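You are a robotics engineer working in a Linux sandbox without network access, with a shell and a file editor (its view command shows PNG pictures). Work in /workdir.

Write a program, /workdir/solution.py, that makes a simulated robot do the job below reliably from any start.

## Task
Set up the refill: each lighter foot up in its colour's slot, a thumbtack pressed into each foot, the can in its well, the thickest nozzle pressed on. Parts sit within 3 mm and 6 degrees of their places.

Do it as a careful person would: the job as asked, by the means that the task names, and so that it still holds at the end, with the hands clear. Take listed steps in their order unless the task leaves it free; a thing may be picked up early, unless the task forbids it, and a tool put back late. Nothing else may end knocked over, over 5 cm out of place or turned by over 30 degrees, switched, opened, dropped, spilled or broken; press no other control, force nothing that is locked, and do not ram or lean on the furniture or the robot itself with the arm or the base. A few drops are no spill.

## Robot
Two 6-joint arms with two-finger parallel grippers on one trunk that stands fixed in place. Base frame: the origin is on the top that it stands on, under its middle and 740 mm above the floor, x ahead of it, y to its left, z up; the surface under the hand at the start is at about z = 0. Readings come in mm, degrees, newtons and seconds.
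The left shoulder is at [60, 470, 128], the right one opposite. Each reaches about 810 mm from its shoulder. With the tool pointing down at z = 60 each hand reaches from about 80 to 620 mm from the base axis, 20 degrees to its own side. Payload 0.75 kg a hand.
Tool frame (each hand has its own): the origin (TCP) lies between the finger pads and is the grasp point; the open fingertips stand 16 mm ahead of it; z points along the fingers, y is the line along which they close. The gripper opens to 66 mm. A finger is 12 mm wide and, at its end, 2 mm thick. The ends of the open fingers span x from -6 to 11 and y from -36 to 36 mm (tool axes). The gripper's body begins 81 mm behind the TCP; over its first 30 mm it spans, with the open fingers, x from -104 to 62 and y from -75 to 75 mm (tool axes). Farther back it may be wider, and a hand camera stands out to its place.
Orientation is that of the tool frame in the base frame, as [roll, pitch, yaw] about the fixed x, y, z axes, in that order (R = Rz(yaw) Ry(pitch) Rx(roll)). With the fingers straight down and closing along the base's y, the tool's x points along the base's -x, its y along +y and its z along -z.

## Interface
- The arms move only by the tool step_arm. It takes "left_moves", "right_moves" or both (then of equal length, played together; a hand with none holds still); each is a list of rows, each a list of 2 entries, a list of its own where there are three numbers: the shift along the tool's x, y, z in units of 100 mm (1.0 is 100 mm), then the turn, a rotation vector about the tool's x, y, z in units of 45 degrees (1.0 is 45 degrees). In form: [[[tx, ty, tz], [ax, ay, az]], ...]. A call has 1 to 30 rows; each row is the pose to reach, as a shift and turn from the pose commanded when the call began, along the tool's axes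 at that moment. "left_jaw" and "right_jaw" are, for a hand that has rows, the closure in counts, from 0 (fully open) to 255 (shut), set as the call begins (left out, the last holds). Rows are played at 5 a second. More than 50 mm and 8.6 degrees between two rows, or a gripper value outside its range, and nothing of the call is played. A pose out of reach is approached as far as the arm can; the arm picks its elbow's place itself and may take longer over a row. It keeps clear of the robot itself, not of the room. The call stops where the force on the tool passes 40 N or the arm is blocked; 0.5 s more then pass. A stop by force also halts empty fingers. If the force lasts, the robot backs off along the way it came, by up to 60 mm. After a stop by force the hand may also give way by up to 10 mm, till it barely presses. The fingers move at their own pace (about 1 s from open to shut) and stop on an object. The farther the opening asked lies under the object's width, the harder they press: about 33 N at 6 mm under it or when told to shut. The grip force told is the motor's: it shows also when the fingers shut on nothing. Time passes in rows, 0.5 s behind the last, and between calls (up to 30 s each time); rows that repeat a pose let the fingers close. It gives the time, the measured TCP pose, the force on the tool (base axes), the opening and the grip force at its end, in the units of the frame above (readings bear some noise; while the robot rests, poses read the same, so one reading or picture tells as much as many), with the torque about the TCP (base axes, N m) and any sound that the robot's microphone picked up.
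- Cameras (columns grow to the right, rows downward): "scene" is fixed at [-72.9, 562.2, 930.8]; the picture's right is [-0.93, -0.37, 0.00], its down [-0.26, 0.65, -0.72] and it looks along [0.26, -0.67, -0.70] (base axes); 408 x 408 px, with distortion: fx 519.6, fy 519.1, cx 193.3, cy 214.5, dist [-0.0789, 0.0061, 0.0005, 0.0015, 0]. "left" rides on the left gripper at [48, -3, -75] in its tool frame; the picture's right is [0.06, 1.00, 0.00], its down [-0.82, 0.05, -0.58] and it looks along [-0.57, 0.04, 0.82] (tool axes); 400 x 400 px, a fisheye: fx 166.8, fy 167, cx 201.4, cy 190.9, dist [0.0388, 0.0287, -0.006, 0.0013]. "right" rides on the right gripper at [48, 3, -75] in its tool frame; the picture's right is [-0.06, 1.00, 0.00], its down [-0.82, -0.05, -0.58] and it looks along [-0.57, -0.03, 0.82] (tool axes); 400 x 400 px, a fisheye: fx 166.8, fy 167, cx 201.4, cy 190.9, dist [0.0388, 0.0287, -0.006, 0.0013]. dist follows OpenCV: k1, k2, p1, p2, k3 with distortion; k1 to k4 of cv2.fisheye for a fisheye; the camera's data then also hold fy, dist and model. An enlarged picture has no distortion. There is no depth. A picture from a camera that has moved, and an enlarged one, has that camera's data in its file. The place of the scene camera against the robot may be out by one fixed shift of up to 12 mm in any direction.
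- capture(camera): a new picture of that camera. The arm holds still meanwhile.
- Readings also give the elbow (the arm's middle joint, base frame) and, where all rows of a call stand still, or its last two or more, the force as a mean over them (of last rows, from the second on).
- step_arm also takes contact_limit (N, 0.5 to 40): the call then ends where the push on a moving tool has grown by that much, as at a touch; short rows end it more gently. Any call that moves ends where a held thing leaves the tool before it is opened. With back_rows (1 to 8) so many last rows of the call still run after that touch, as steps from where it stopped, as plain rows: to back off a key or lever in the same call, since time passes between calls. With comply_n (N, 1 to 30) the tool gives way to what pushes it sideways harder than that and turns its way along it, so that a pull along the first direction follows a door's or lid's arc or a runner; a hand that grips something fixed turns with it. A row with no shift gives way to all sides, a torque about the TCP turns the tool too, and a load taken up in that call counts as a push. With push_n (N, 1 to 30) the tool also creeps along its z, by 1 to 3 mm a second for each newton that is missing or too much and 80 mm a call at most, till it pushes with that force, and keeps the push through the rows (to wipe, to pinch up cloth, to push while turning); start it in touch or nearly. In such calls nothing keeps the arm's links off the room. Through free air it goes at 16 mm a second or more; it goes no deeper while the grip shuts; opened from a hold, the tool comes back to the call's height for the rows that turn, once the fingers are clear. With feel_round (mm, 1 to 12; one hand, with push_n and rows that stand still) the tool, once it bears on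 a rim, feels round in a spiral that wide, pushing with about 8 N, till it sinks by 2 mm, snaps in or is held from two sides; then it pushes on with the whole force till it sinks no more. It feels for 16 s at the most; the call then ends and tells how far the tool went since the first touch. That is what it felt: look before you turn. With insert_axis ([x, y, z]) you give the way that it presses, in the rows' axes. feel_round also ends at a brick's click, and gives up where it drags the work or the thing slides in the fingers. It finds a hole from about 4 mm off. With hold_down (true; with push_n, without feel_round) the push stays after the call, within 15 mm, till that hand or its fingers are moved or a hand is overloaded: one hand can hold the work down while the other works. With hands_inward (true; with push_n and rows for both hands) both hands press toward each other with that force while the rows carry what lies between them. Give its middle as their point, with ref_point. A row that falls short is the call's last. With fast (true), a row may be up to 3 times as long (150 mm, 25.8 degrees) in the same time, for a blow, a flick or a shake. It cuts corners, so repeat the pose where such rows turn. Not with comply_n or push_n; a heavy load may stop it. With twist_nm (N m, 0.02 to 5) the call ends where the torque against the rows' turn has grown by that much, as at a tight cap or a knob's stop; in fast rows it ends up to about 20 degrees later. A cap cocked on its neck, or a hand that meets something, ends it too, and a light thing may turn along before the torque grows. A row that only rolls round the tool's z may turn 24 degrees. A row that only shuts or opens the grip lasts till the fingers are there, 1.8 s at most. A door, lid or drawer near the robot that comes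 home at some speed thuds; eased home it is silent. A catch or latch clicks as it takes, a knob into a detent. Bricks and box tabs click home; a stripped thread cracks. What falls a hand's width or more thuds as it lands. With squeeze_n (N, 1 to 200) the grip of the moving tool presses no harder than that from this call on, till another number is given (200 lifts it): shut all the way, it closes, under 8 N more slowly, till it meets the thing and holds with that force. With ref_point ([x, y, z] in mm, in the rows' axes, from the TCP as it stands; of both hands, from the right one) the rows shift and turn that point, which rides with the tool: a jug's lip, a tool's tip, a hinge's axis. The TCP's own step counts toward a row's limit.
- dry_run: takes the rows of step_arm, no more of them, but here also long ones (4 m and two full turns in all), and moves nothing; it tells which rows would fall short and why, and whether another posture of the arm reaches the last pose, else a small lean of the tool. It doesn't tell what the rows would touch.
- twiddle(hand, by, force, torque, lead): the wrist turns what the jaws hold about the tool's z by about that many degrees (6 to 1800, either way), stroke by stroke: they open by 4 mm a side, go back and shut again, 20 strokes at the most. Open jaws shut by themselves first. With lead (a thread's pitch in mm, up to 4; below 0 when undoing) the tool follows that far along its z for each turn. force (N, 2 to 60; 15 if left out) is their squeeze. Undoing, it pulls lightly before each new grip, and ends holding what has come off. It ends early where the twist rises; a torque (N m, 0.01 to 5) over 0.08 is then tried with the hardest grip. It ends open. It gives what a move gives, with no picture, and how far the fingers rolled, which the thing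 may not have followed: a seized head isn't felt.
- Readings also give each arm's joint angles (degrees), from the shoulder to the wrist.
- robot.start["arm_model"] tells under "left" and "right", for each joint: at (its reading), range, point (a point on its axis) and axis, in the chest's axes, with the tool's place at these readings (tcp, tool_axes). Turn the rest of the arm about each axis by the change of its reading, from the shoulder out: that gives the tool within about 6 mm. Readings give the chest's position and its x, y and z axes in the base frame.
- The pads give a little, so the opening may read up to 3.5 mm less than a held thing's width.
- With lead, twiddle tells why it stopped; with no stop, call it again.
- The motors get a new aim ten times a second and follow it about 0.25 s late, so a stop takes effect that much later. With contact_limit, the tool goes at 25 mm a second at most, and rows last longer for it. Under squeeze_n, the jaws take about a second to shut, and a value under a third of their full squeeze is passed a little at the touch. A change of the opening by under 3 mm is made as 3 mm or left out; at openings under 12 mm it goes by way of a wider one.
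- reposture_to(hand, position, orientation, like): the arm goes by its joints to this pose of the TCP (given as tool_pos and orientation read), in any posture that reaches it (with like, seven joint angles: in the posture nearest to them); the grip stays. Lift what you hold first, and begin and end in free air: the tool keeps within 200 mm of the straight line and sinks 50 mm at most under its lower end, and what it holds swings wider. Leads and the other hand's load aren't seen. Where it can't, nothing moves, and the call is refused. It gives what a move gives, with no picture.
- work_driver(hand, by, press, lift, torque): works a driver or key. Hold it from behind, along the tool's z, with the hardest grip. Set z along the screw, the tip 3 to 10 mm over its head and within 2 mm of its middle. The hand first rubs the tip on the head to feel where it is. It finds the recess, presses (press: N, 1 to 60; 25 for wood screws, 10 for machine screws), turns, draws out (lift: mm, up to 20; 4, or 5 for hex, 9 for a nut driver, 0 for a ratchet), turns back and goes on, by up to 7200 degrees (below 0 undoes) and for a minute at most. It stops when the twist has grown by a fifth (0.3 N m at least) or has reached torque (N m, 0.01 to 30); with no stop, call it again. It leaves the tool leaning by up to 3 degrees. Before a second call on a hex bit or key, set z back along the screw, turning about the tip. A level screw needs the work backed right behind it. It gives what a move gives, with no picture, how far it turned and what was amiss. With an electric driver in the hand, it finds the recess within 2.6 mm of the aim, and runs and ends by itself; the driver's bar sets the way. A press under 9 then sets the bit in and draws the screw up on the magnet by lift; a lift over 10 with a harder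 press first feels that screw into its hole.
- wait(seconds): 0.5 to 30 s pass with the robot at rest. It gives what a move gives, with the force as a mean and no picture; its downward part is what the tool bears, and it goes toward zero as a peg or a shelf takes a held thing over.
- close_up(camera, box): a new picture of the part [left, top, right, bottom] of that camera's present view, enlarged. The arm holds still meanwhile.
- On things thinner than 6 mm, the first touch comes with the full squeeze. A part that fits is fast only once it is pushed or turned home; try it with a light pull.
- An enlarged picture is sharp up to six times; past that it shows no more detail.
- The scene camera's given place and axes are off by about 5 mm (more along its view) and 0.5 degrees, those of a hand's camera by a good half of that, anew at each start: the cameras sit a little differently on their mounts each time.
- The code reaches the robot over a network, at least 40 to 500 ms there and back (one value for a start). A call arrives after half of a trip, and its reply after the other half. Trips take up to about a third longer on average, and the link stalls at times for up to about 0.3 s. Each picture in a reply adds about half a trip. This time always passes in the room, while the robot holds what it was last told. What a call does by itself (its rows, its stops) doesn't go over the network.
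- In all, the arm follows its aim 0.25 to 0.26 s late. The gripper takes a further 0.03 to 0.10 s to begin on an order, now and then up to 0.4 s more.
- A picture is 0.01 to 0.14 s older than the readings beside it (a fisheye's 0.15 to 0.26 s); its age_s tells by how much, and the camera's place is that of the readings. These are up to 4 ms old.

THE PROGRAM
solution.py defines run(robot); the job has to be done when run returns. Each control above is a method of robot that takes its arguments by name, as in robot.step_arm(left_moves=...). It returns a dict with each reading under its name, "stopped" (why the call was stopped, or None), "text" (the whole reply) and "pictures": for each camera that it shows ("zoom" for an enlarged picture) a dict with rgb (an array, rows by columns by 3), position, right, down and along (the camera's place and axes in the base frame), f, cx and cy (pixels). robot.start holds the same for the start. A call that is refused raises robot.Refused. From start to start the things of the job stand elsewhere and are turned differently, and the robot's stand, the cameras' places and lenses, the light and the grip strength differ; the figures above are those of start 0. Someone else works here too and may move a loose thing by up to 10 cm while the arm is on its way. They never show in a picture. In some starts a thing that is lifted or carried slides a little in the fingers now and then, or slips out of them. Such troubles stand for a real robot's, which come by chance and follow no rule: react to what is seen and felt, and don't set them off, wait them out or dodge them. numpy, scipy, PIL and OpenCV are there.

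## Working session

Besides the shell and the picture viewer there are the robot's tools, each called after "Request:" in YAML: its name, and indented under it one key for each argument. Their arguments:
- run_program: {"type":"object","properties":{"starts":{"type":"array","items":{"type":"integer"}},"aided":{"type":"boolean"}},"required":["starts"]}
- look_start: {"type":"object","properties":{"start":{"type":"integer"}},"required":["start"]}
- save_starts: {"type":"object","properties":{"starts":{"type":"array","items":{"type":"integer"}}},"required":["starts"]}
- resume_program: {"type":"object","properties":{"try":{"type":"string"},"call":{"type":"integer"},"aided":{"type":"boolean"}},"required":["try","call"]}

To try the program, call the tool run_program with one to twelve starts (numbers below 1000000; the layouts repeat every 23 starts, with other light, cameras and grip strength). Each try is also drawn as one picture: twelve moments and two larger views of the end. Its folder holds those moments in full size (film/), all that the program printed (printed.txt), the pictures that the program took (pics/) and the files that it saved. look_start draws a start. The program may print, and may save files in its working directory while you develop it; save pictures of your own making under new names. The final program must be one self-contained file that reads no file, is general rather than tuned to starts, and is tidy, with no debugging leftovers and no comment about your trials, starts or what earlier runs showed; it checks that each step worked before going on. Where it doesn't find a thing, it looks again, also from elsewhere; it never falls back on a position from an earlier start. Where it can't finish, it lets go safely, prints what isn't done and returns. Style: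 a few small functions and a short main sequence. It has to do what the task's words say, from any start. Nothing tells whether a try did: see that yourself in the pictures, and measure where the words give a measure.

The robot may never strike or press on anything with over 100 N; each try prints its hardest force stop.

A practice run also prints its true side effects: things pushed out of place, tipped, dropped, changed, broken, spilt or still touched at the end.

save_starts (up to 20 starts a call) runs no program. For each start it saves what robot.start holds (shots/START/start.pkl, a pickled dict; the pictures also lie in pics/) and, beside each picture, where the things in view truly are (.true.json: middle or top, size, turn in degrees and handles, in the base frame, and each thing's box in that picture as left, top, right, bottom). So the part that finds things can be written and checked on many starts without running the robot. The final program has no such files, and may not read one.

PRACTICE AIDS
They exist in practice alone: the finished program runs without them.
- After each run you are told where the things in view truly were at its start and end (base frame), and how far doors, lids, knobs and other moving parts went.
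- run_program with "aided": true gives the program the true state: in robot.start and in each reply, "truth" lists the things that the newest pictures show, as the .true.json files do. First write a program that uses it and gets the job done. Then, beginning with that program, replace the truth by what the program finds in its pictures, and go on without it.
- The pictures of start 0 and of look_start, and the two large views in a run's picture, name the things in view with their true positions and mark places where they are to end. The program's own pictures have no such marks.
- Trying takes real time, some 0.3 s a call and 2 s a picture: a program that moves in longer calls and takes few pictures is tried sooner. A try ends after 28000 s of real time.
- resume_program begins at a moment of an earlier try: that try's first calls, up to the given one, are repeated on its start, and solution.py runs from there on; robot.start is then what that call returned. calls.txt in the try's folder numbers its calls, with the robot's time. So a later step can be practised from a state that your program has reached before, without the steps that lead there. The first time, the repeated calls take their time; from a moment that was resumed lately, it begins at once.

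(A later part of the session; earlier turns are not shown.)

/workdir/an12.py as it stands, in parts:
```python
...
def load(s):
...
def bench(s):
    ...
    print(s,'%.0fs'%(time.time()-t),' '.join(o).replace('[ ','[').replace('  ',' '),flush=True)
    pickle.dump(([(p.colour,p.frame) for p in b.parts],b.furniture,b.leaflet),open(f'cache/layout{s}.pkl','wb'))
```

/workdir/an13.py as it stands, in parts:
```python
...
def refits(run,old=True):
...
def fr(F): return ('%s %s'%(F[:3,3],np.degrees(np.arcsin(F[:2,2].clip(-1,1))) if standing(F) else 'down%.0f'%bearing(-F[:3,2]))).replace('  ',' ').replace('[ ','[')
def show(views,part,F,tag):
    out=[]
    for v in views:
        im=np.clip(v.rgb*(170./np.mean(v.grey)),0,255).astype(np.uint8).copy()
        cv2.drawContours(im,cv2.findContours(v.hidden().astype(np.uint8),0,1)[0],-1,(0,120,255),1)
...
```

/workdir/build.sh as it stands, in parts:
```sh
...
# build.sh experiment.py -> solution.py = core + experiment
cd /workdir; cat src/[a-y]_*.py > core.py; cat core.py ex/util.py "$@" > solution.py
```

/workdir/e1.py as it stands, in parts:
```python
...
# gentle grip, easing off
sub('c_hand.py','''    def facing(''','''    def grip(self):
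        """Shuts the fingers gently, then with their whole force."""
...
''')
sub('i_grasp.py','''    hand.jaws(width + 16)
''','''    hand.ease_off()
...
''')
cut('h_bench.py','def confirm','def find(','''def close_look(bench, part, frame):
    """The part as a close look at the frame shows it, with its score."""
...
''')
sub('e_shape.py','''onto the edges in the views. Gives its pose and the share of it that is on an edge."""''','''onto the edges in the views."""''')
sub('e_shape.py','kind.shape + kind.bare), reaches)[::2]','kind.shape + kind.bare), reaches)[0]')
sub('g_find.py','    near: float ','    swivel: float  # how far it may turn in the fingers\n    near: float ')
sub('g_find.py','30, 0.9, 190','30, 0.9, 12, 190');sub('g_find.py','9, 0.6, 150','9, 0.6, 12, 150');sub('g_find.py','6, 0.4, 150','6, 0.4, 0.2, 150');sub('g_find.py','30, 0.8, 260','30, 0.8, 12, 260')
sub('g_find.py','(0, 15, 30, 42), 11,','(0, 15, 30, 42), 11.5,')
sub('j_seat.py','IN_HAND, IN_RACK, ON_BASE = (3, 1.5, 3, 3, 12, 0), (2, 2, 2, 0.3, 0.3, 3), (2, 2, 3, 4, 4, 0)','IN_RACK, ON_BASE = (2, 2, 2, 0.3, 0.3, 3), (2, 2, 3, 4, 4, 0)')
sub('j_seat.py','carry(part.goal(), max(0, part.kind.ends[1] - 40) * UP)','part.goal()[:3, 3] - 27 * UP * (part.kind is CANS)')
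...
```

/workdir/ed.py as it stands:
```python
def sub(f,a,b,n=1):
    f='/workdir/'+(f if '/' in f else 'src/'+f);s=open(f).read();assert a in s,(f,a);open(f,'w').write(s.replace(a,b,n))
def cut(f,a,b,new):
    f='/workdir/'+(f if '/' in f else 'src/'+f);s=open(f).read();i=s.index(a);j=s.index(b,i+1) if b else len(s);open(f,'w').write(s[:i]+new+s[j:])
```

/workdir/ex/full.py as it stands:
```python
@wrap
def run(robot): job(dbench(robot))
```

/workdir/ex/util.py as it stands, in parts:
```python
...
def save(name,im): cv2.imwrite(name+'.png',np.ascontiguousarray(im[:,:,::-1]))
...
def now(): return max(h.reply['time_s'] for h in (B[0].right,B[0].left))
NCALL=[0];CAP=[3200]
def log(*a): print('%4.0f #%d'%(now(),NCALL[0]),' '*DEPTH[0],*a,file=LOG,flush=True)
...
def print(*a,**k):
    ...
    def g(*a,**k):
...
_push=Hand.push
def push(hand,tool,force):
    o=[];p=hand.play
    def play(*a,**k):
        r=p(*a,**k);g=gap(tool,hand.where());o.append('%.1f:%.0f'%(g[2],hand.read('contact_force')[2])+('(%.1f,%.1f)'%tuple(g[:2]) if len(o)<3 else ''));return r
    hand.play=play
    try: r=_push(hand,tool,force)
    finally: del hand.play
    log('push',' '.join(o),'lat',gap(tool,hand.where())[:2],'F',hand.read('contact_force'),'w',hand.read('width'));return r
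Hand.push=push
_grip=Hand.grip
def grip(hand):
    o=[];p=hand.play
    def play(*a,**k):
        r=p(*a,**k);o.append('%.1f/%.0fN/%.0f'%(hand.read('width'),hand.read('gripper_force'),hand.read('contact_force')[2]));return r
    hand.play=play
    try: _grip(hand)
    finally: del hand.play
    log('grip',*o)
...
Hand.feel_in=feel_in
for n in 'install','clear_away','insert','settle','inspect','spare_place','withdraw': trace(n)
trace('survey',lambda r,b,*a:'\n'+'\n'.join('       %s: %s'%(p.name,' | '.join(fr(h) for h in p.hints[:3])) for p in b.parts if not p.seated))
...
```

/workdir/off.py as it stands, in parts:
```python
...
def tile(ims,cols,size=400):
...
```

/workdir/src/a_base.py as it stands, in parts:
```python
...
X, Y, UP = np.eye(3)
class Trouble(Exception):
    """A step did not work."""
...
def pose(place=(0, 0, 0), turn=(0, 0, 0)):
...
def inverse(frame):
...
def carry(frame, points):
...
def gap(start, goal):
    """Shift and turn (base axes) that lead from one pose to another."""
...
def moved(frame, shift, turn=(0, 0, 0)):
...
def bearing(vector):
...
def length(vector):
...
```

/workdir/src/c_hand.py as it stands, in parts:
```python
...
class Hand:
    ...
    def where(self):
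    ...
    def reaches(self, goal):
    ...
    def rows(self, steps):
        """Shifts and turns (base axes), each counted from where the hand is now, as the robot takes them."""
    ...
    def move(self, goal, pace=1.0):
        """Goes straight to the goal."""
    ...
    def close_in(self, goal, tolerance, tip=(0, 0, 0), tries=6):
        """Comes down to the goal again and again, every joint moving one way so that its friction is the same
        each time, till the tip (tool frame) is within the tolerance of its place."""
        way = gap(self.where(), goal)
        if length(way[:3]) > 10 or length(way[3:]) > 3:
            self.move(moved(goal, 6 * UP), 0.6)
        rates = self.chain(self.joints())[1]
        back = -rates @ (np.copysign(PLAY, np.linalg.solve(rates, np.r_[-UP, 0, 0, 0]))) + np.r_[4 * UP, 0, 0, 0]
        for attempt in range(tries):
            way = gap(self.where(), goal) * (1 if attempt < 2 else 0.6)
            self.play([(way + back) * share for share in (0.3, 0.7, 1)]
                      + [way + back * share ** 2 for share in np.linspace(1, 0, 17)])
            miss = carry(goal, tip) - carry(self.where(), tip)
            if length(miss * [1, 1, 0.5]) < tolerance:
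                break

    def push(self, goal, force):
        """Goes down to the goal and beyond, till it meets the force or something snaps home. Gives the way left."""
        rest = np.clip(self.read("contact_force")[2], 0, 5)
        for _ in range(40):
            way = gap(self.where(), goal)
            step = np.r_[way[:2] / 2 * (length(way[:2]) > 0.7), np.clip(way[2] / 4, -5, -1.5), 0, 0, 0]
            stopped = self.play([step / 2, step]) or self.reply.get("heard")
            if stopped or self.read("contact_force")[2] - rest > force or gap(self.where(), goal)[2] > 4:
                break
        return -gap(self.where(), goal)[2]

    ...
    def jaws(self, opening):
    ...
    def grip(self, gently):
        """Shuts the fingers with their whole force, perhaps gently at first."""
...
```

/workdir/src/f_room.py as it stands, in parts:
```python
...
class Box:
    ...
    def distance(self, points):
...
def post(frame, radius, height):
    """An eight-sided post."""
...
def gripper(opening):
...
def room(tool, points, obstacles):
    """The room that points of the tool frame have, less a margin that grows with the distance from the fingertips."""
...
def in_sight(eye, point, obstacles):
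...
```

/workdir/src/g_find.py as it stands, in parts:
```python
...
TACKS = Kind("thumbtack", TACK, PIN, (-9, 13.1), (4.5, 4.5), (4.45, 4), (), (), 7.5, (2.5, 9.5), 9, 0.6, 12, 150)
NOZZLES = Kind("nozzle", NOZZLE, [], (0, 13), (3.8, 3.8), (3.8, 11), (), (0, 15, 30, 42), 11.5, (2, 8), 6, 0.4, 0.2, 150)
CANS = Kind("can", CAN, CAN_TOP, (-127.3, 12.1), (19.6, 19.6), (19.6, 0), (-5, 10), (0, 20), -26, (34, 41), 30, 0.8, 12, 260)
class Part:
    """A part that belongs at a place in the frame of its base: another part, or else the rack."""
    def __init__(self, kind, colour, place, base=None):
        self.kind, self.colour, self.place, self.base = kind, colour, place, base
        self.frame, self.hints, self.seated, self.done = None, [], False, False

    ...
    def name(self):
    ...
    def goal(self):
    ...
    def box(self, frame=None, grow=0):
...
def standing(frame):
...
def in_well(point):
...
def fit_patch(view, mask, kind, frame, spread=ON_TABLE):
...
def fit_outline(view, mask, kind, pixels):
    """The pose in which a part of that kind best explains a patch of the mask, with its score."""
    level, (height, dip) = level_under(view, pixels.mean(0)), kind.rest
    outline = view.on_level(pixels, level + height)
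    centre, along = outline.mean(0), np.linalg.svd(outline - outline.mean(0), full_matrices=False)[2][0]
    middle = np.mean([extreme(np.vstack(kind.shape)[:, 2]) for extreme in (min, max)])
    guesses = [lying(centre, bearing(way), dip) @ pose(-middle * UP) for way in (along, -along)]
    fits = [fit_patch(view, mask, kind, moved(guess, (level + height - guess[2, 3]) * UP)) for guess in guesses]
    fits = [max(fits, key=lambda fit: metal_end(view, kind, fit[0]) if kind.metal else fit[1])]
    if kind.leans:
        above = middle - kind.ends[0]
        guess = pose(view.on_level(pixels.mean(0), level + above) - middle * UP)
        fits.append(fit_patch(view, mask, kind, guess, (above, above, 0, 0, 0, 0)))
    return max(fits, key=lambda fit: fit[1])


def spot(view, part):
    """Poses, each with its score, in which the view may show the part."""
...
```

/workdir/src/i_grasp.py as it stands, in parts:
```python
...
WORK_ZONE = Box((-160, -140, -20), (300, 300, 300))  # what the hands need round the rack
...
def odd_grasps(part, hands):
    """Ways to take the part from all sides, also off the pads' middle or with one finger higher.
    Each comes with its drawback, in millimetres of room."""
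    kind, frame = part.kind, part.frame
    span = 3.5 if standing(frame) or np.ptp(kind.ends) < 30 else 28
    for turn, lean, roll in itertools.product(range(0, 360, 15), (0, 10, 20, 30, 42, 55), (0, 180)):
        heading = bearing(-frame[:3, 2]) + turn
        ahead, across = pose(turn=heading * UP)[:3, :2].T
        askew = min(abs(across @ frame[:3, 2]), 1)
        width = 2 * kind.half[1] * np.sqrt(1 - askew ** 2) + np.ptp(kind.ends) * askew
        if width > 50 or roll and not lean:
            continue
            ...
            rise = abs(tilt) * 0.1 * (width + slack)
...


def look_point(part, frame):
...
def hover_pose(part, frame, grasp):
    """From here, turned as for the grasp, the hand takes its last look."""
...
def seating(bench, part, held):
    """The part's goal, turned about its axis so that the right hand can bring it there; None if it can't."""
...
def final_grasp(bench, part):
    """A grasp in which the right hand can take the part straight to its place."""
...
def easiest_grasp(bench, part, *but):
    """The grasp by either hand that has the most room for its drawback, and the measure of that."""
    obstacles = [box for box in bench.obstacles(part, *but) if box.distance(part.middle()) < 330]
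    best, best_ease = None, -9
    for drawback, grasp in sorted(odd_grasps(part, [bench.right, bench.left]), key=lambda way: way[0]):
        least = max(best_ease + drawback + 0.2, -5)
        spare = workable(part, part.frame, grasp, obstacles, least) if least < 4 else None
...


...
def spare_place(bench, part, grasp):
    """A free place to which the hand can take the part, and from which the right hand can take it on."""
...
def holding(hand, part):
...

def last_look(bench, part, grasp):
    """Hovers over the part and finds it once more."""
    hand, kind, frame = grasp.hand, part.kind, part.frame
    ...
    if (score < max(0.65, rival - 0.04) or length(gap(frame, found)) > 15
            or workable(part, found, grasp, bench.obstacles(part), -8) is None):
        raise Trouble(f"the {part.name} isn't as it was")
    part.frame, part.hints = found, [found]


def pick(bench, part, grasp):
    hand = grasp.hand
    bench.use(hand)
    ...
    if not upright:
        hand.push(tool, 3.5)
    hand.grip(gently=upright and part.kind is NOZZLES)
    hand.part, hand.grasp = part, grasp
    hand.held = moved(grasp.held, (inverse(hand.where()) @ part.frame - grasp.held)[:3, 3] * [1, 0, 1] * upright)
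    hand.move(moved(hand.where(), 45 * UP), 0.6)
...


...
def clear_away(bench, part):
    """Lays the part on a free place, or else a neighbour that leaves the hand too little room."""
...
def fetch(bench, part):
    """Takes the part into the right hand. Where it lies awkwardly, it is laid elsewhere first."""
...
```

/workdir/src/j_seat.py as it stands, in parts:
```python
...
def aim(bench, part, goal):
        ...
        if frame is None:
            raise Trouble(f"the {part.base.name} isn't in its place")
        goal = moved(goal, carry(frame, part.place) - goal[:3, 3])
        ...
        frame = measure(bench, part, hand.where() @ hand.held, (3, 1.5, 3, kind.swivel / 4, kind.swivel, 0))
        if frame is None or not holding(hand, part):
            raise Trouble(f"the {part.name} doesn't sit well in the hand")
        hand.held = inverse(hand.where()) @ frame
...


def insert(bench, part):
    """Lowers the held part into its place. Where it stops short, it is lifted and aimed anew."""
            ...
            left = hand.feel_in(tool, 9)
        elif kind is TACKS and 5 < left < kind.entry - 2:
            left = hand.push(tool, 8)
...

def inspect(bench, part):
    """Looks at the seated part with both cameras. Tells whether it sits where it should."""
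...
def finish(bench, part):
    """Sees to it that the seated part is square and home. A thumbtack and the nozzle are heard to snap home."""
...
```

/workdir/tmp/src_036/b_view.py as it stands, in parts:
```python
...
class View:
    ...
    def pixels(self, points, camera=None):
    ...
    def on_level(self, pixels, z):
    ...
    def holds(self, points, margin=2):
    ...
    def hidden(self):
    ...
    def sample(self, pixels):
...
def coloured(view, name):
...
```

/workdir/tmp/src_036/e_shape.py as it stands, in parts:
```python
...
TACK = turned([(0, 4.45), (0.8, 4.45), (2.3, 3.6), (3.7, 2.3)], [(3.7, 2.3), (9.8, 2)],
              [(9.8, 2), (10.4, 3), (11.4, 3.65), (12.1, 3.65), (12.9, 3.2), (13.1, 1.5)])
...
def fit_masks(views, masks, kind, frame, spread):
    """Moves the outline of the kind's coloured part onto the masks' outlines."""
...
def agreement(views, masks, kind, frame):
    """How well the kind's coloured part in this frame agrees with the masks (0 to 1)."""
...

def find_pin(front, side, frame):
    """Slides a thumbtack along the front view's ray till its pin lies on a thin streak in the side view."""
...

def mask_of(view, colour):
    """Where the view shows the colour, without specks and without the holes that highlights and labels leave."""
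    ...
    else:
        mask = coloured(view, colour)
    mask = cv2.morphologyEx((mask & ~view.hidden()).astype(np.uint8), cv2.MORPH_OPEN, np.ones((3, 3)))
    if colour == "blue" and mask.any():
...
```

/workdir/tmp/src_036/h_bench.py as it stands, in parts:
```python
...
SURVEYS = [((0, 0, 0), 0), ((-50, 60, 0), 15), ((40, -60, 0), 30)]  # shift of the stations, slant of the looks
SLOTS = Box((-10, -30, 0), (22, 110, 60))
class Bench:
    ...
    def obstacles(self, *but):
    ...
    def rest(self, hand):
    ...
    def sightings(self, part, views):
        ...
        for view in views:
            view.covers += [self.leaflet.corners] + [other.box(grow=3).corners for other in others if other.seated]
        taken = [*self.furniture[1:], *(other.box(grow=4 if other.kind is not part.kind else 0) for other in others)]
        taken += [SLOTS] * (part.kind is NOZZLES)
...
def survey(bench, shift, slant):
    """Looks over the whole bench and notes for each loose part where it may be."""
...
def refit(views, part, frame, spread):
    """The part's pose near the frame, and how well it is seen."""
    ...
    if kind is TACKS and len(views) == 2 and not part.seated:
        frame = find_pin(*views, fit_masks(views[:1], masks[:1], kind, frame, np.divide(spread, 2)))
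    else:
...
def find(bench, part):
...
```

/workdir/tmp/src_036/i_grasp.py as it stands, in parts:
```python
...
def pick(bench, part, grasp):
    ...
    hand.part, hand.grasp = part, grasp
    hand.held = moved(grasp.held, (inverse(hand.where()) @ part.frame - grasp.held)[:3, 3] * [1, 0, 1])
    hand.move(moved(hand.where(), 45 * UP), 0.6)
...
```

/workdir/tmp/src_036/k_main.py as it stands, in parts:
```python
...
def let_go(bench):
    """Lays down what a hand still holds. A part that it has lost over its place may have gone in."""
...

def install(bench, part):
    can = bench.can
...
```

```bash
cd /workdir && python - <<'EOF'
from ed import *
sub('i_grasp.py','''        hand.push(tool, 3.5)
''','''        part.frame = moved(part.frame, hand.push(tool, 3.5) * UP)
''')
sub('i_grasp.py','* [1, 0, 1] * upright)','* [1, 0, 1])')
cut('g_find.py','    if kind.leans:\n        above','    return max(fits, key=lambda fit: fit[1])','''    if kind.leans or kind is TACKS:  # it may stand; a thumbtack on its head
        turn, above = (180, kind.ends[1] - middle) if kind is TACKS else (0, middle - kind.ends[0])
        guess = pose(view.on_level(pixels.mean(0), level + above), turn * X) @ pose(-middle * UP)
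        fits.append(fit_patch(view, mask, kind, guess, (above, above, 0, 0, 0, 0)))
''')
sub('h_bench.py','''[other.box(grow=3).corners for other in others if other.seated]''','''[other.box(grow=3 * (part.kind in (other.kind, NOZZLES))).corners
                                                     for other in others if other.seated]''')
sub('h_bench.py','''other.box(grow=4 if other.kind is not part.kind else 0) for other in others''','''other.box(grow=4 * (part.kind is NOZZLES)) for other in others''')
cut('e_shape.py','def find_pin','def mask_of','''def find_pin(front, side, frame, green):
    """Slides a thumbtack along the front view's ray, and tips it in the fingers, till the side view shows
    its pin on a thin streak and its collar on green."""
    ray = frame[:3, 3] - front.camera[:3, 3]
    shifts, tips = np.arange(-6, 6, 0.15)[:, None] * ray / length(ray), np.arange(-40, 41, 4)
    tipped = [frame @ pose(6.5 * UP, tip * Y) @ pose(-6.5 * UP) for tip in tips]
    pins = np.array([carry(each, np.linspace(-8, -2.5, 14)[:, None] * UP) + shifts[:, None] for each in tipped])
    left, middle, right = (side.sample(side.pixels(pins + across * side.camera[:3, 0])) for across in (-1, 0, 1))
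    streak = np.percentile(np.sqrt(((middle - left) * (middle - right)).sum(-1).clip(0)), 35, axis=-1)
    collars = side.pixels([carry(each, 0.85 * TACK[0][:32]) + shifts[:, None] for each in tipped])
    collar = map_coordinates(green | side.hidden(), [collars[..., 1], collars[..., 0]], order=0).mean(-1)
    scores = gaussian_filter1d(streak, 2) * (0.3 + collar) * np.exp(-(tips[:, None] / 70) ** 2)
    tip, shift = np.unravel_index(np.argmax(scores), scores.shape)
    return moved(tipped[tip], shifts[shift]) if scores.max() > 8 else frame


''')
sub('h_bench.py','np.divide(spread, 2)))','np.divide(spread, 2)), masks[1])')
EOF
grep -n "part.kind in" src/h_bench.py; ./build.sh ex/full.py; cat an13.py
```

```text
60:            view.covers += [self.leaflet.corners] + [other.box(grow=3 * (part.kind in (other.kind, NOZZLES))).corners
from off import *
import core,time,copy
K={k.name:k for k in (LIGHTERS,TACKS,NOZZLES,CANS)}
np.set_printoptions(precision=1)
def refits(run,old=True):
    for r in pickle.load(open(run+'/views.pkl','rb')):
        if len(r)==8:
            f,F=r[4],r[6]
            if old and r[2]=='can': f,F=f@pose(127.3*UP),F@pose(127.3*UP)
            p=Part(K[r[2]],r[3],(0,0,0));p.seated=r[5][4]!=12
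            yield r[0],[mkview(d) for d in r[1]],p,f,r[5],F,r[7]
def fr(F): return ('%s %s'%(F[:3,3],np.degrees(np.arcsin(F[:2,2].clip(-1,1))) if standing(F) else 'down%.0f'%bearing(-F[:3,2]))).replace('  ',' ').replace('[ ','[')
def show(views,part,F,tag):
    out=[]
    for v in views:
        im=np.clip(v.rgb*(170./np.mean(v.grey)),0,255).astype(np.uint8).copy()
        cv2.drawContours(im,cv2.findContours(v.hidden().astype(np.uint8),0,1)[0],-1,(0,120,255),1)
        P=silhouette(v,F,part.kind.shape+part.kind.bare)
        if part.kind is CANS and standing(F): P=np.concatenate([P,can_edges(v,F)])
        for p in v.pixels(carry(F,P[:,0])): cv2.circle(im,tuple((p*16).astype(int)),14,(255,0,255),-1,16,4)
        if v.camera[2,1]>0: im=im[::-1,::-1].copy()
        cv2.putText(im,tag,(4,22),0,.75,(0,0,0),5);cv2.putText(im,tag,(4,22),0,.75,(255,255,0),2);out.append(im)
    return out
if __name__=='__main__':
    run,kinds,lo,hi=sys.argv[1],sys.argv[2].split(','),int(sys.argv[3]),int(sys.argv[4]);want=list(map(int,sys.argv[5:]));ims=[]
    for k,views,part,f,spread,F,sc in refits(sorted(glob.glob('runs/*_start'+run))[-1] if '/' not in run else run,old='035' in sorted(glob.glob('runs/*_start'+run))[-1]):
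        if part.kind.name not in kinds or not lo<=k<=hi or (want and k not in want): continue
        z=views[-1].camera[2,3];c=views[0].camera.copy();spread=(3,1.5,3,.1,.3,0) if part.kind is NOZZLES and spread[4]==12 else spread;G,s=refit(views,part,f,spread)
        print(k,part.kind.name[:3],fr(G),'%.2f dz%.1f da%.1f'%(s,views[-1].camera[2,3]-z,(views[0].camera-c)[:3,3]@c[:3,2]),'was',fr(F),'%.2f'%sc)
        if want: ims+=show(views,part,G,'%d %.2f'%(k,s))
    if ims: save('tmp/a.png',tile(ims,4 if len(ims)<=12 else 6,360 if len(ims)<=12 else 250))
```

```bash
cd /workdir && cat > an18.py <<'EOF'
from an13 import *
ims=[];n=0
for run in sorted(glob.glob('runs/036_*')):
    for k,views,part,f,spread,F,sc in refits(run,old=False):
        if part.kind is not TACKS or len(views)!=2 or part.seated: continue
        G,s=refit(views,part,f,spread);n+=1
        d=length(carry(G,-9*UP)-carry(F,-9*UP));a=length(gap(F,G)[3:5])
        if d>.5 or a>3 or s<.6:
            print(run[-7:],k,fr(G),'%.2f'%s,'was',fr(F),'%.2f'%sc,'tip %.1f'%d);ims+=show(views,part,G,'%s:%d %.2f'%(run[-2:],k,s))
print(n);save('tmp/a.png',tile(ims,6,250))
EOF
rm -f tmp/a.png; python an18.py
```

```text
_start1 65 [8.9 46.2 121.1] [4.3 -2.9] 0.54 was [8.9 46.2 121.1] [4.2 -2.9] 0.54 tip 0.0
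_start1 67 [7.  39.6 100.2] [2.4 0.7] 0.58 was [7.  39.6 100.2] [2.4 0.7] 0.58 tip 0.0
_start1 81 [8.1 92.1 107.6] [-22.4  0.4] 0.88 was [2.1 92.2 107.7] [-3.5 0. ] 0.83 tip 8.9
_start1 83 [11.7 90.5 98.9] [-18.3 -0.5] 0.88 was [2.7 90.9 99.7] [12.4 -2.3] 0.81 tip 13.8
_start1 85 [0.6 90.8 99.4] [1.4 1.6] 0.53 was [10.8 90.2 100.2] [-7.3 2.2] 0.56 tip 11.7
_start1 87 [9.8 90.7 101.2] [-36.9  0.7] 0.81 was [11.9 90.6 99.7] [1.8 -0.2] 0.74 tip 4.9
start10 89 [5.2 41.6 114.7] [34. -0.8] 0.71 was [1.4 42.4 113.8] [-1.1 -4.7] 0.83 tip 3.1
start10 91 [6.1 41.2 100. ] [4. 0.2] 0.85 was [5.7 41.2 100.1] [-0.2 0.4] 0.84 tip 0.2
_start4 84 [2.7 94.8 114.5] [3.4 2.6] 0.79 was [2.3 94.8 114.4] [0. 2.6] 0.78 tip 0.1
_start5 61 [11.  46.4 117.9] [-1.7 0.6] 0.50 was [11.3 46.3 119.1] [4.3 -1.2] 0.49 tip 1.5
_start5 63 [6.2 41.1 100.1] [-2.2 0.5] 0.55 was [6.2 41.1 100.1] [-1.9 0.4] 0.54 tip 0.1
_start7 59 [6.9 42.4 112.6] [2.4 -1.2] 0.88 was [6.5 42.4 112.6] [-1.9 -1.1] 0.85 tip 0.3
38
```

View /workdir/tmp/a.png

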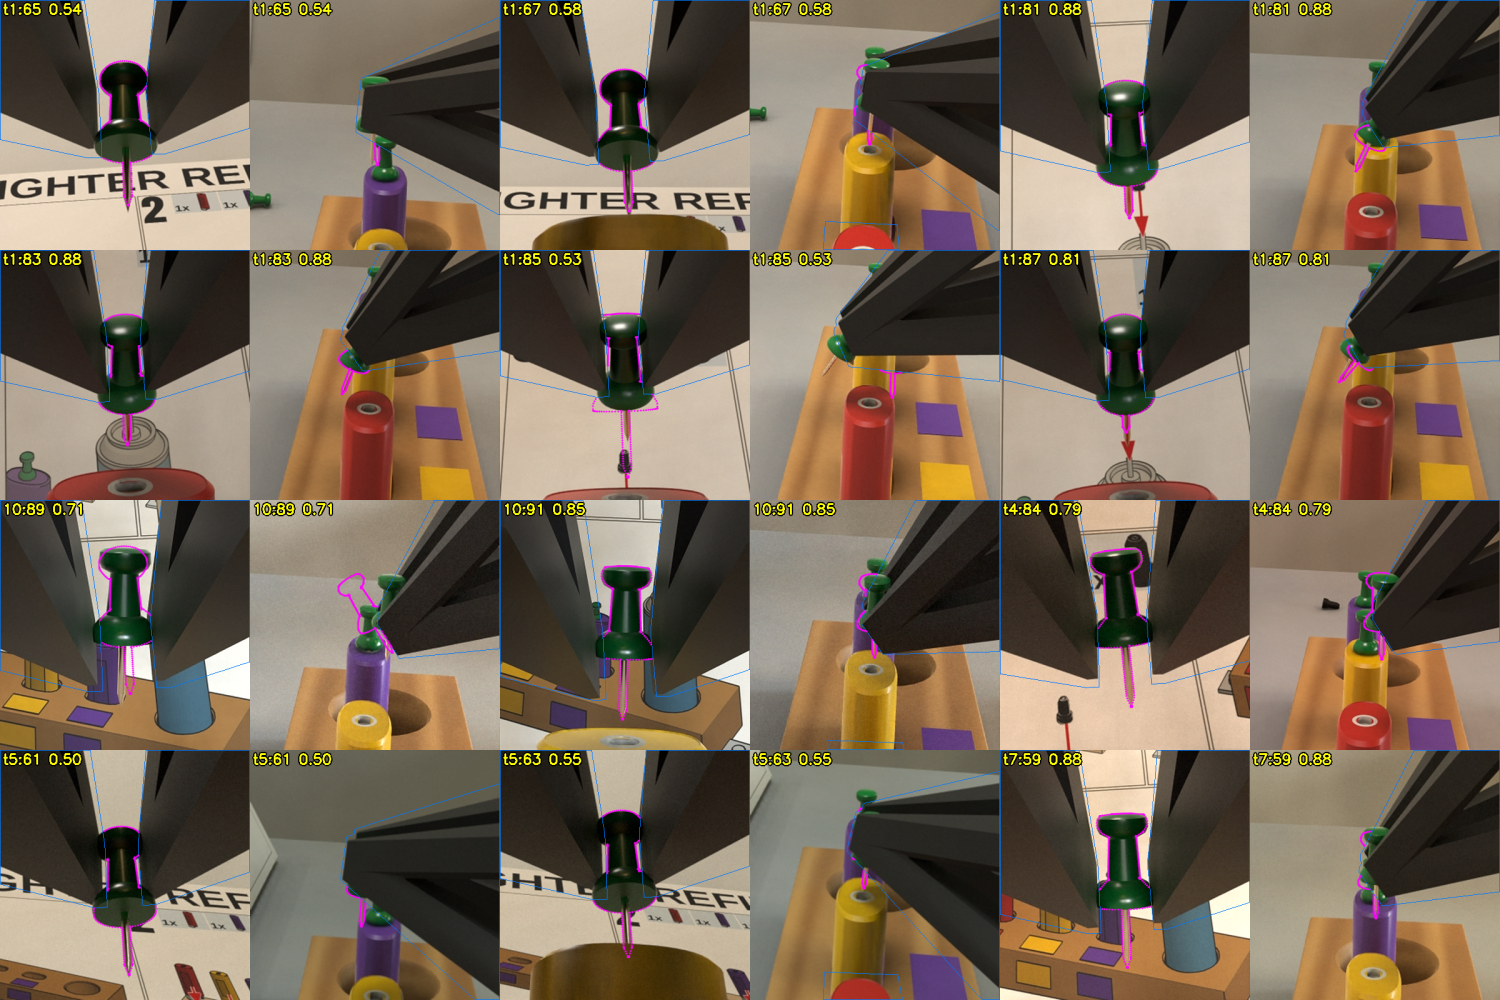

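```bash
cd /workdir && python - <<'EOF'
from ed import *
cut('e_shape.py','def find_pin','def mask_of','''def find_pin(views, masks, kind, frame):
    """Fits a held thumbtack to the first view, tipped in several ways, and slides it along that view's ray
    till its pin lies on a thin streak in the second."""
    (front, side), fits = views, []
    for tip in (0, -12, 12, -24, 24, -36, 36):
        guess = fit_masks([front], masks, kind, frame @ pose(6.5 * UP, tip * Y) @ pose(-6.5 * UP), (1.5, 1, 1.5, 1.5, 1.5, 0))
        ray = guess[:3, 3] - front.camera[:3, 3]
        shifts = np.arange(-6, 6, 0.15)[:, None] * ray / length(ray)
        pins = carry(guess, np.linspace(-7.5, -3, 14)[:, None] * UP) + shifts[:, None]
        left, middle, right = (side.sample(side.pixels(pins + across * side.camera[:3, 0])) for across in (-1, 0, 1))
        streak = gaussian_filter1d(np.percentile(np.sqrt(((middle - left) * (middle - right)).sum(-1).clip(0)), 35, axis=1), 2)
        guess = moved(guess, shifts[np.argmax(streak)] * (streak.max() > 8))
        fits.append((agreement(views, masks, kind, guess) + min(streak.max(), 25) / 300 - abs(tip) / 1500, guess))
    return max(fits, key=lambda fit: fit[0])[1]


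''')
cut('h_bench.py','        frame = find_pin','    else:','''        frame = find_pin(views, masks, kind, frame)
''')
EOF
./build.sh ex/full.py; rm -f tmp/a.png; time python an18.py
```

```text
_start1 54 [5. -9.4 99.6] [-12.2  4. ] 0.61 was [5.9 -9.7 99.8] [-1.3 0.3] 0.60 tip 0.8
_start1 65 [8.9 46.2 121.1] [4.1 -2.9] 0.54 was [8.9 46.2 121.1] [4.2 -2.9] 0.54 tip 0.0
_start1 67 [7.  39.6 100.2] [2.4 0.7] 0.58 was [7.  39.6 100.2] [2.4 0.7] 0.58 tip 0.0
_start1 81 [8.2 92.1 107.5] [-21.4  0.3] 0.87 was [2.1 92.2 107.7] [-3.5 0. ] 0.83 tip 8.8
_start1 83 [11. 90.6 99.5] [-25.5 -0.1] 0.89 was [2.7 90.9 99.7] [12.4 -2.3] 0.81 tip 14.1
_start1 85 [15.5 90.1 100.9] [-33.6  2.7] 0.60 was [10.8 90.2 100.2] [-7.3 2.2] 0.56 tip 8.8
_start1 87 [9.6 90.7 101.2] [-36.9  0.5] 0.80 was [11.9 90.6 99.7] [1.8 -0.2] 0.74 tip 4.7
_start4 84 [3.9 94.8 114.5] [12.1 2.1] 0.79 was [2.3 94.8 114.4] [0. 2.6] 0.78 tip 0.4
_start5 61 [11.  46.4 117.9] [-1.8 0.5] 0.49 was [11.3 46.3 119.1] [4.3 -1.2] 0.49 tip 1.5
_start5 63 [6.2 41.1 100.1] [-2.1 0.5] 0.54 was [6.2 41.1 100.1] [-1.9 0.4] 0.54 tip 0.1
38
real	0m9.961s
user	0m10.009s
sys	0m0.172s
```

```bash
cd /workdir && python - <<'EOF'
from ed import *
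sub('e_shape.py','(0, -12, 12, -24, 24, -36, 36)','(0, -17, 17, -32, 32)')
sub('e_shape.py','abs(tip) / 1500','0.03 * (tip != 0)')
sub('c_hand.py','''    def push(self, goal, force):
        """Goes down to the goal and beyond, till it meets the force or something snaps home. Gives the way left."""''','''    def push(self, goal, force, slant=UP):
        """Goes down to the goal and beyond, till it meets the force or something snaps home. Gives the height left."""''')
sub('c_hand.py','''            way = gap(self.where(), goal)
            step = np.r_[way[:2] / 2 * (length(way[:2]) > 0.7), np.clip(way[2] / 4, -5, -1.5), 0, 0, 0]
''','''            way = gap(self.where(), goal)[:3]
            aside = way - way[2] * slant
            step = np.r_[aside / 2 * (length(aside) > 0.7) + np.clip(way[2] / 4, -5, -1.5) * slant, 0, 0, 0]
''')
cut('i_grasp.py','    last_look(bench, part, grasp)\n    tool,','    hand.grip(','''    sight = last_look(bench, part, grasp)
    tool, upright = part.frame @ inverse(grasp.held), standing(part.frame)
    hand.jaws(grasp.opening)
    hand.move(moved(tool, 45 * UP))
    hand.move(moved(tool, 15 * UP), 0.6)
    hand.close_in(moved(tool, 0 if upright else 6 * sight), 0.8 if grasp.opening < 32 else 1.5)
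    if not upright:  # it lies where the line of sight meets the table
        part.frame = moved(part.frame, hand.push(tool, 3.5, sight) * sight)
''')
sub('i_grasp.py','''"""Hovers over the part and finds it once more."""''','''"""Hovers over the part and finds it once more. Gives the line of sight, scaled to a rise of 1."""''')
sub('i_grasp.py','''    part.frame, part.hints = found, [found]

''','''    part.frame, part.hints = found, [found]
    sight = view.camera[:3, 3] - look_point(part, found)
    return sight / sight[2]

''')
sub('j_seat.py','''            raise Trouble(f"the {part.base.name} isn't in its place")''','''            part.base.done = False
            raise Trouble(f"the {part.base.name} isn't in its place")''')
sub('j_seat.py','''        if frame is None or not holding(hand, part):
''','''        if frame is None or not holding(hand, part) or seating(bench, part, inverse(hand.where()) @ frame) is None:
''')
sub('j_seat.py','5 < left < kind.entry - 2','5 < left < kind.entry - 1')
sub('g_find.py','self.frame, self.hints, self.seated, self.done = None, [], False, False','self.frame, self.hints, self.seated, self.done, self.tries = None, [], False, False, 0')
cut('k_main.py','def install',None,'''def make_way(bench, part):
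    """Lays the part elsewhere if it is in the hands' way, or would be hard to get at beside the lighters."""
    def in_the_way():
        if part.kind is CANS:
            return part.frame is None or WORK_ZONE.distance(part.middle()) < 0
        return part.frame is not None and SLOTS.distance(part.middle()) < 85
    if not part.seated and in_the_way():
        find(bench, part)
        if in_the_way():
            clear_away(bench, part)


def install(bench, part):
    if part is not bench.can:
        make_way(bench, bench.can)
    if not part.seated:
        fetch(bench, part)
        bench.right.sounds = []
        insert(bench, part)
    finish(bench, part)


def recheck(bench, part):
    part.done, was_done = False, part.done
    part.done = was_done and inspect(bench, part)


def withdraw(bench, _=None):
    bench.rest(bench.left)
    bench.rest(bench.right)


def attempt(bench, step, part=None):
    """Does the step with empty hands. Tells whether it went through."""
    try:
        let_go(bench)
        step(bench, part)
        return True
    except Trouble as trouble:
        print(f"Trouble: {trouble}.")
        if isinstance(trouble, Lost):
            part.tries += 3
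        return False


def next_part(bench):
    return next((part for part in bench.parts if not part.done and part.tries < 7 and (part.base is None or part.base.done)), None)


def job(bench):
    base = bench.right.base
    bench.furniture += post(base @ pose((60, -470, 0)), 103, 22) + post(base @ pose((60, -470, 0)), 75, 200) + post(base, 58, 900)
    survey(bench, *SURVEYS[0])
    for part in (bench.can, *bench.tacks, bench.nozzle):
        any(attempt(bench, make_way, part) for _ in range(2))
    work(bench)


def work(bench):
    while next_part(bench):
        while part := next_part(bench):
            part.tries += 1
            attempt(bench, install, part)
        for part in bench.parts:
            attempt(bench, recheck, part)
    any(attempt(bench, withdraw) for _ in range(3))
    print("Not done:", [part.name for part in bench.parts if not part.done])
''')
sub('ex/util.py','''def push(hand,tool,force):''','''def push(hand,tool,force,*a):''')
sub('ex/util.py','r=_push(hand,tool,force)','r=_push(hand,tool,force,*a)')
sub('ex/util.py','def grip(hand):','def grip(hand,gently):')
sub('ex/util.py','try: _grip(hand)','try: _grip(hand,gently)')
sub('ex/util.py',"'spare_place','withdraw'","'spare_place','withdraw','make_way','easiest_grasp'")
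sub('ex/util.py',"log('push',' '.join(o),","log('push',' '.join(o if len(o)<14 else o[:6]+['..']+o[-6:]),")
sub('ex/util.py','CAP=[3200]','CAP=[3600]')
EOF
./build.sh ex/full.py; python an18.py
cat > an16.py <<'EOF'
from an12 import *
def layout(s):
    b=bench(s);P,b.furniture,b.leaflet=pickle.load(open(f'cache/layout{s}.pkl','rb'))
    for p,(c,f) in zip(b.parts,P): p.colour,p.frame=c,f
    return b
def gtxt(p,g):
    if g is None: return 'NONE'
    T=p.frame@inverse(g.held);return '%s l%d h%d %s t%d o%d'%(g.hand.side[0].upper(),np.degrees(np.arccos(np.clip(-T[2,2],-1,1)))+.5,bearing(T[:3,2]-1e-3*T[:3,0]),'r0' if T[2,0]<0 else 'r180',np.degrees(np.arcsin(T[2,1])),g.opening)
def clear(b,p,o):
    t=time.time();g,e=easiest_grasp(b,p);s='%s%s'%(p.kind.name[:3],p.middle()[:2].astype(int))
    if e<1: o.append('%s %.1f %s %.0fs'%(s,e,gtxt(p,g),time.time()-t))
    if g is None: return False
    f=spare_place(b,p,g)
    if f is p.frame: o.append(s+' NOPLACE');return False
    p.frame=f;return True
if __name__=='__main__':
  for s in map(int,sys.argv[1:]):
    t=time.time();b=layout(s);o=[];n=0
    if WORK_ZONE.distance(b.can.middle())<0: clear(b,b.can,o);n+=1
    for p in (*b.tacks,b.nozzle):
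        if p.frame is not None and SLOTS.distance(p.middle())<85 and not in_well(p.middle()): clear(b,p,o);n+=1
    for p in b.parts:
        if p.frame is None or in_well(p.middle()): continue
        for k in range(4):
            if final_grasp(b,p): break
            n+=1
            if not clear(b,p,o): break
        if k>1: o.append('%s x%d'%(p.kind.name[:3],k))
        p.frame=p.goal();p.seated=True
    print(s,'%.0fs n%d'%(time.time()-t,n),' | '.join(o).replace('[ ','[').replace('  ',' '),flush=True)
EOF
(python an16.py 0 1 2 3 4 5 6 7 8 9 > tmp/p0.txt 2>&1 &) ; timeout 560 python an16.py 10 11 12 13 14 15 16 17 18 19 > tmp/p1.txt 2>&1; sleep 5; cat tmp/p0.txt tmp/p1.txt
```

```text
_start1 65 [8.9 46.2 121.1] [4.1 -2.9] 0.54 was [8.9 46.2 121.1] [4.2 -2.9] 0.54 tip 0.0
_start1 67 [7.  39.6 100.2] [2.4 0.7] 0.58 was [7.  39.6 100.2] [2.4 0.7] 0.58 tip 0.0
_start1 81 [7.9 92.1 107.7] [-23.5  0.4] 0.88 was [2.1 92.2 107.7] [-3.5 0. ] 0.83 tip 8.9
_start1 83 [9.3 90.6 100.3] [-31.5 -0. ] 0.85 was [2.7 90.9 99.7] [12.4 -2.3] 0.81 tip 13.4
_start1 85 [15.8 90.1 100.7] [-31.2  2.6] 0.61 was [10.8 90.2 100.2] [-7.3 2.2] 0.56 tip 8.6
_start1 87 [11.  90.6 100.3] [-28.6  0.8] 0.82 was [11.9 90.6 99.7] [1.8 -0.2] 0.74 tip 4.1
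_start5 61 [11.  46.4 117.9] [-1.8 0.5] 0.49 was [11.3 46.3 119.1] [4.3 -1.2] 0.49 tip 1.5
_start5 63 [6.2 41.1 100.1] [-2.1 0.5] 0.54 was [6.2 41.1 100.1] [-1.9 0.4] 0.54 tip 0.1
38
0 20s n5 thu[63 23] -0.1 R l0 h-178 r0 t0 o24 9s
1 15s n5 
2 4s n4 
3 22s n6 
4 21s n6 
5 14s n5 
6 10s n3 
7 3s n3 
8 11s n6 
10 5s n3 
11 11s n5 
12 8s n4 
13 47s n8 noz[47 67] -9.0 NONE 20s | noz[47 67] -9.0 NONE 21s
14 16s n4 
15 23s n6 thu x2
16 24s n6 thu[73 187] 0.5 R l30 h75 r0 t0 o33 13s
17 8s n5 
18 4s n5 
19 9s n5 
```

```bash
cd /workdir && sleep 20; tail -1 tmp/p0.txt; cat > an17.py <<'EOF'
from an16 import *
np.set_printoptions(precision=0)
def diag(b,p,n=4):
    obs=b.obstacles(p);rows=[]
    for d,g in odd_grasps(p,[b.right]):
        T=p.frame@inverse(g.held);pts=gripper(round(g.opening));R=[room(T,pts,[o]) if o.distance(p.middle())<250 else 99 for o in obs]
        rows.append((min(R),d,g,np.argsort(R)[:2],np.sort(R)[:2]))
    rows.sort(key=lambda x:-x[0]);out=[]
    for r,d,g,k,R in rows[:60]:
        T=p.frame@inverse(g.held);H=hover_pose(p,p.frame,g);pts=gripper(round(g.opening))
        out.append('%s d%.1f r%s o%s up%.0f hov%.0f%s%s%s'%(gtxt(p,g),d,R,k,room(moved(T,20*UP),pts,obs),room(H,pts,obs),'' if g.hand.reaches(T) else ' NOREACH','' if g.hand.reaches(H) else ' noreach','' if in_sight(carry(H,g.hand.mount[:3,3]),look_point(p,p.frame),obs) else ' nosight'))
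    return out[:n]+[x for x in out[n:] if 'each' not in x][:2]
if __name__=='__main__':
  for s,i in [tuple(map(int,a.split(':'))) for a in sys.argv[1:]]:
    b=layout(s);p=b.parts[i]
    if p is not b.can: b.can.frame=pose((-400,400,127.3))
    print(s,p.name[:12],p.middle().astype(int),'up' if standing(p.frame) else 'down%.0f'%bearing(-p.frame[:3,2]),'leaflet x at y: %.0f'%next(x for x in range(40,300) if b.leaflet.distance(np.array([x,p.middle()[1],2.]))<0 or x==299),[q.middle().astype(int) for q in b.parts if q is not p and q.frame is not None and length(q.middle()-p.middle())<150])
    for t in diag(b,p): print('     ',t)
EOF
python an17.py 13:7 9:7
```

```text
9 67s n7 thu[-41 72] -6.4 R l23 h-26 r0 t-12 o37 25s | noz[ 4 117] -7.0 L l20 h-87 r180 t0 o29 24s
13 black nozzle [47 67  2] down-26 leaflet x at y: 88 []
      R l12 h-101 r0 t12 o25 d2.1 r[-6.  3.] o[1 0] up1 hov16 noreach
      R l16 h-126 r0 t12 o20 d3.5 r[-6. -3.] o[ 1 20] up2 hov19 NOREACH noreach
      R l12 h-101 r0 t12 o17 d3.0 r[-7.  3.] o[1 0] up1 hov17 noreach
      R l16 h-126 r0 t12 o28 d2.6 r[-7. -3.] o[ 1 20] up1 hov18 NOREACH noreach
      R l10 h-176 r0 t0 o20 d1.7 r[-7. -4.] o[ 1 20] up-1 hov23
      R l16 h134 r0 t-12 o20 d3.5 r[-7. -5.] o[ 1 20] up-2 hov20
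9 black nozzle [  4 117   4] down168 leaflet x at y: 134 [array([-46, 156,   4]), array([-41,  72,   4])]
      R l23 h-117 r180 t11 o21 d4.2 r[-3.  3.] o[1 3] up-3 hov25 NOREACH noreach
      R l20 h-87 r180 t0 o21 d3.3 r[-3. -2.] o[1 3] up-3 hov32 NOREACH noreach
      R l23 h-57 r180 t-11 o21 d4.2 r[-3. -2.] o[1 3] up-3 hov31 NOREACH noreach
      R l23 h-117 r180 t11 o29 d3.3 r[-3.  4.] o[1 3] up-3 hov25 NOREACH noreach
```

```bash
cd /workdir && python - <<'EOF'
from ed import *
sub('i_grasp.py','(0, 10, 20, 30, 42, 55), (0, 180)','(0, 8, 15, 23, 32, 42, 55), (0, 180)')
sub('i_grasp.py','span = 3.5 if','span = 4.5 if')
sub('i_grasp.py','best, best_ease = None, -9','best, best_ease = None, -14')
sub('i_grasp.py','drawback + 0.2, -5)','drawback + 0.2, -8)')
sub('i_grasp.py','bench.obstacles(part), -8) is None','bench.obstacles(part), -11) is None')
EOF
./build.sh ex/full.py; (python an16.py 9 > tmp/p0.txt 2>&1 &) ; timeout 560 python an16.py 13 > tmp/p1.txt 2>&1; sleep 45; cat tmp/p0.txt tmp/p1.txt
cat > an19.py <<'EOF'
from an12 import *
V=load(6);ims=[]
for v in V:
    p=np.array([0,-75,10.])
    if v.holds(p,10):
        c=v.pixels(p).astype(int);r=int(40/v.scale);im=cv2.copyMakeBorder(v.rgb,r,r,r,r,0)[c[1]:c[1]+2*r,c[0]:c[0]+2*r]*(170./v.grey.mean());ims.append(im);ims.append(im*2.5)
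        m=cv2.copyMakeBorder(mask_of(v,'green').astype(np.uint8)*255,r,r,r,r,0)[c[1]:c[1]+2*r,c[0]:c[0]+2*r];ims.append(np.dstack([m]*3))
        print(v.camera[:3,3],[(f[:3,3],round(s,2)) for f,s in spot(v,Part(TACKS,'green',0))])
save('tmp/a.png',tile(ims,6,220))
EOF
rm -f tmp/a.png; python an19.py
```

```text
9 78s n7 thu[-41 72] -4.7 R l26 h-23 r0 t-12 o37 30s | noz[ 4 117] -6.2 L l23 h-87 r180 t0 o29 28s
13 39s n7 noz[47 67] -6.4 R l8 h-176 r0 t0 o28 27s
[ -90. -248.  309.] []
[-87. -89. 305.] [(array([ -5., -79.,  19.]), np.float64(0.4))]
[ 62. -89. 307.] [(array([104.,  51.,   4.]), np.float64(0.68))]
[ 61.  67. 307.] [(array([103.,  50.,   4.]), np.float64(0.7)), (array([ 56., 178.,   4.]), np.float64(0.75))]
```

View /workdir/tmp/a.png

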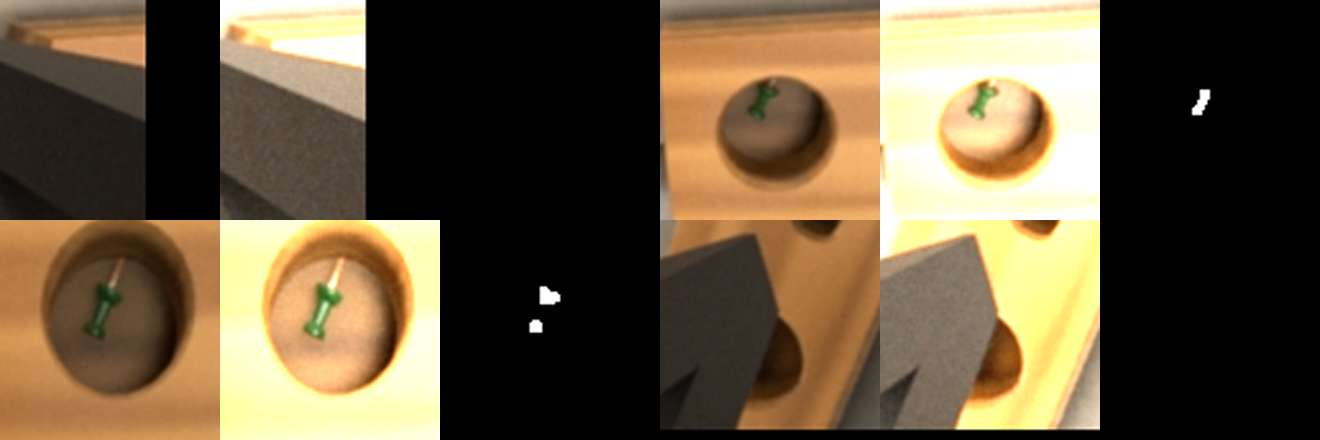

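```bash
cd /workdir && python - <<'EOF'
from ed import *
sub('e_shape.py','''        mask = coloured(view, colour)
''','''        mask = cv2.morphologyEx(coloured(view, colour).astype(np.uint8), cv2.MORPH_CLOSE, np.ones((3, 3))) > 0
''')
EOF
./build.sh ex/full.py; (python an12.py 0 1 2 3 4 5 6 7 8 9 > tmp/p0.txt 2>&1 &) ; timeout 500 python an12.py 10 11 12 13 14 15 16 17 18 19 > tmp/p1.txt 2>&1; sleep 8; cat tmp/p0.txt tmp/p1.txt | sed 's/ [pyr]\[[^ ]* *[^ ]*\][0-9uR\/]*//g' | cut -c1-150; python an18.py | tail -3
```

```text
0 7s r[ 44 -193]90/86 g[-184 176]83/81/77 g[-188 102]83/77/76 g[63 23]66/65 b[-100  -1]65u b[ 7 -59]68/45 alt66
1 7s r[ 66 -263]85 g[-142 118]84/82/78 g[-88 159]83/80/78 g[ 82 -176]75/71 b[75 23]35u b[-74 -336]71u/59u alt64
2 8s r[ 63 -209]90/90 g[-184  98]81/71R/69R g[-200  45]77/68R/66R g[113 -135]69/64 b[83 -77]62u b[ 5 -58]67/47 alt57
3 7s r[ 36 -197]86/82 g[-56 134]80/77/76R g[86 110]75/69/62 g[-134 303]68/66 b[-124 202]94u/93u/90u b[62 -79]63/46u/38u alt54
4 9s r[ 4 -231]94/90 g[-185 138]83/81/80 g[-43 203]82/75 g[-64 60]76/74/72 b[-77 141]88u/86u/83u b[ 34 -274]70/62u alt64
5 9s r[ 29 -164]94/93/89 g[-161 175]88/76/76 g[-20 189]82/79/72 g[-133 -305]80/70 b[-61 -112]92u/80u b[-141 -12]63u/62u/50u alt52
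6 7s p[ 77 -156]94/93 r[ -7 -271]94/86 g[100 50]82/70/68 g[62 186]77/74R/71 g[-9 -75]58/40 b[-267 130]92u/86u/76u b[-111 192]67u/63u/55u alt64
7 10s r[ 24 -203]92/91/86 g[-204  53]86/83/82 g[-63 48]82/81/78 g[-150 -201]81/79/77 b[55 47]86u b[-179 -35]68u/61u/53u alt60
8 8s r[ 13 -253]89/88 g[-72 167]77/75/73 g[91 -91]71/67R g[92 -11]67/66R b[29 259]54u b[ 5 -143]76u/62u/54u alt62
9 8s g[-46 156]81/79R/78 g[-70 -44]76/76/74 g[-42 72]73/71 b[-179  71]94u/92u/92u b[ 4 117]84/80 alt59
10 8s r[ 24 -266]96/92 g[-62 -170]83/83/82 g[-1 224]79/77R g[77 -80]77/75R b[-74 200]95u/90u/84u b[-196  58]70u/66u/53u alt54
11 7s r[ 7 -259]92/85 g[40 195]86/80/79 g[-112 188]85/78/76R g[-249  4]73/68R b[71 -87]83u/68u b[-170 -114]77/70/62 alt63
12 9s r[ 55 -242]85 g[-130 214]82/69R/68 g[-229  0]81/75/70R g[-204 -34]79/75/73 b[-45 208]84u/70u/40u b[-169 -42]68u/52u/51u alt48
13 8s r[ 31 -248]88/88 g[-38 206]80/68R/62R g[-252 -133]77/73 g[ 38 -156]77/74/70 b[-69 106]86u/83u/74u b[47 67]71/71/62 alt66
14 9s r[ 7 -257]93/88 g[-14 180]89/83/82 g[-232 150]83/82/80 g[-177 189]83/81/76R b[-179  24]93u/86u/57u b[-161 -61]53u/41u/39u alt45
15 7s r[ 64 -203]93/90 g[ 46 -122]83/77 g[-145 179]81/81/79 g[-74 -116]80/79/72R b[-47 220]92u/75u b[79 51]66/60R alt66
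16 8s g[73 187]84/77 g[67 24]78/70 g[-163 223]77/70R b[-58 -42]91u/85u b[-36 -47]77 alt59
17 8s r[ 35 -208]94/93/90 g[-83 17]83/80/78 g[-69 252]81/73 g[-72 -81]77/76/75 b[-69 94]74u/70u/65u b[-113 158]75/74/71 alt62
18 8s g[ 26 -199]84/81/80 g[-218 104]82/82/80 g[110 -48]73/71R b[-178 -44]90u/89u/77u b[80 -20]67/63 alt51
19 7s r[ 88 -156]85/83 g[51 234]80/71R g[ 1 -132]76/74/66R g[97 11]69/66R b[-239  95]95u/92u/91u b[ 26 -240]71/67/58u alt42
_start1 87 [11.1 90.6 100.2] [-27.7  0.8] 0.88 was [11.9 90.6 99.7] [1.8 -0.2] 0.74 tip 4.0
_start5 61 [11.  46.4 117.9] [-1.7 0.5] 0.74 was [11.3 46.3 119.1] [4.3 -1.2] 0.49 tip 1.4
38
```

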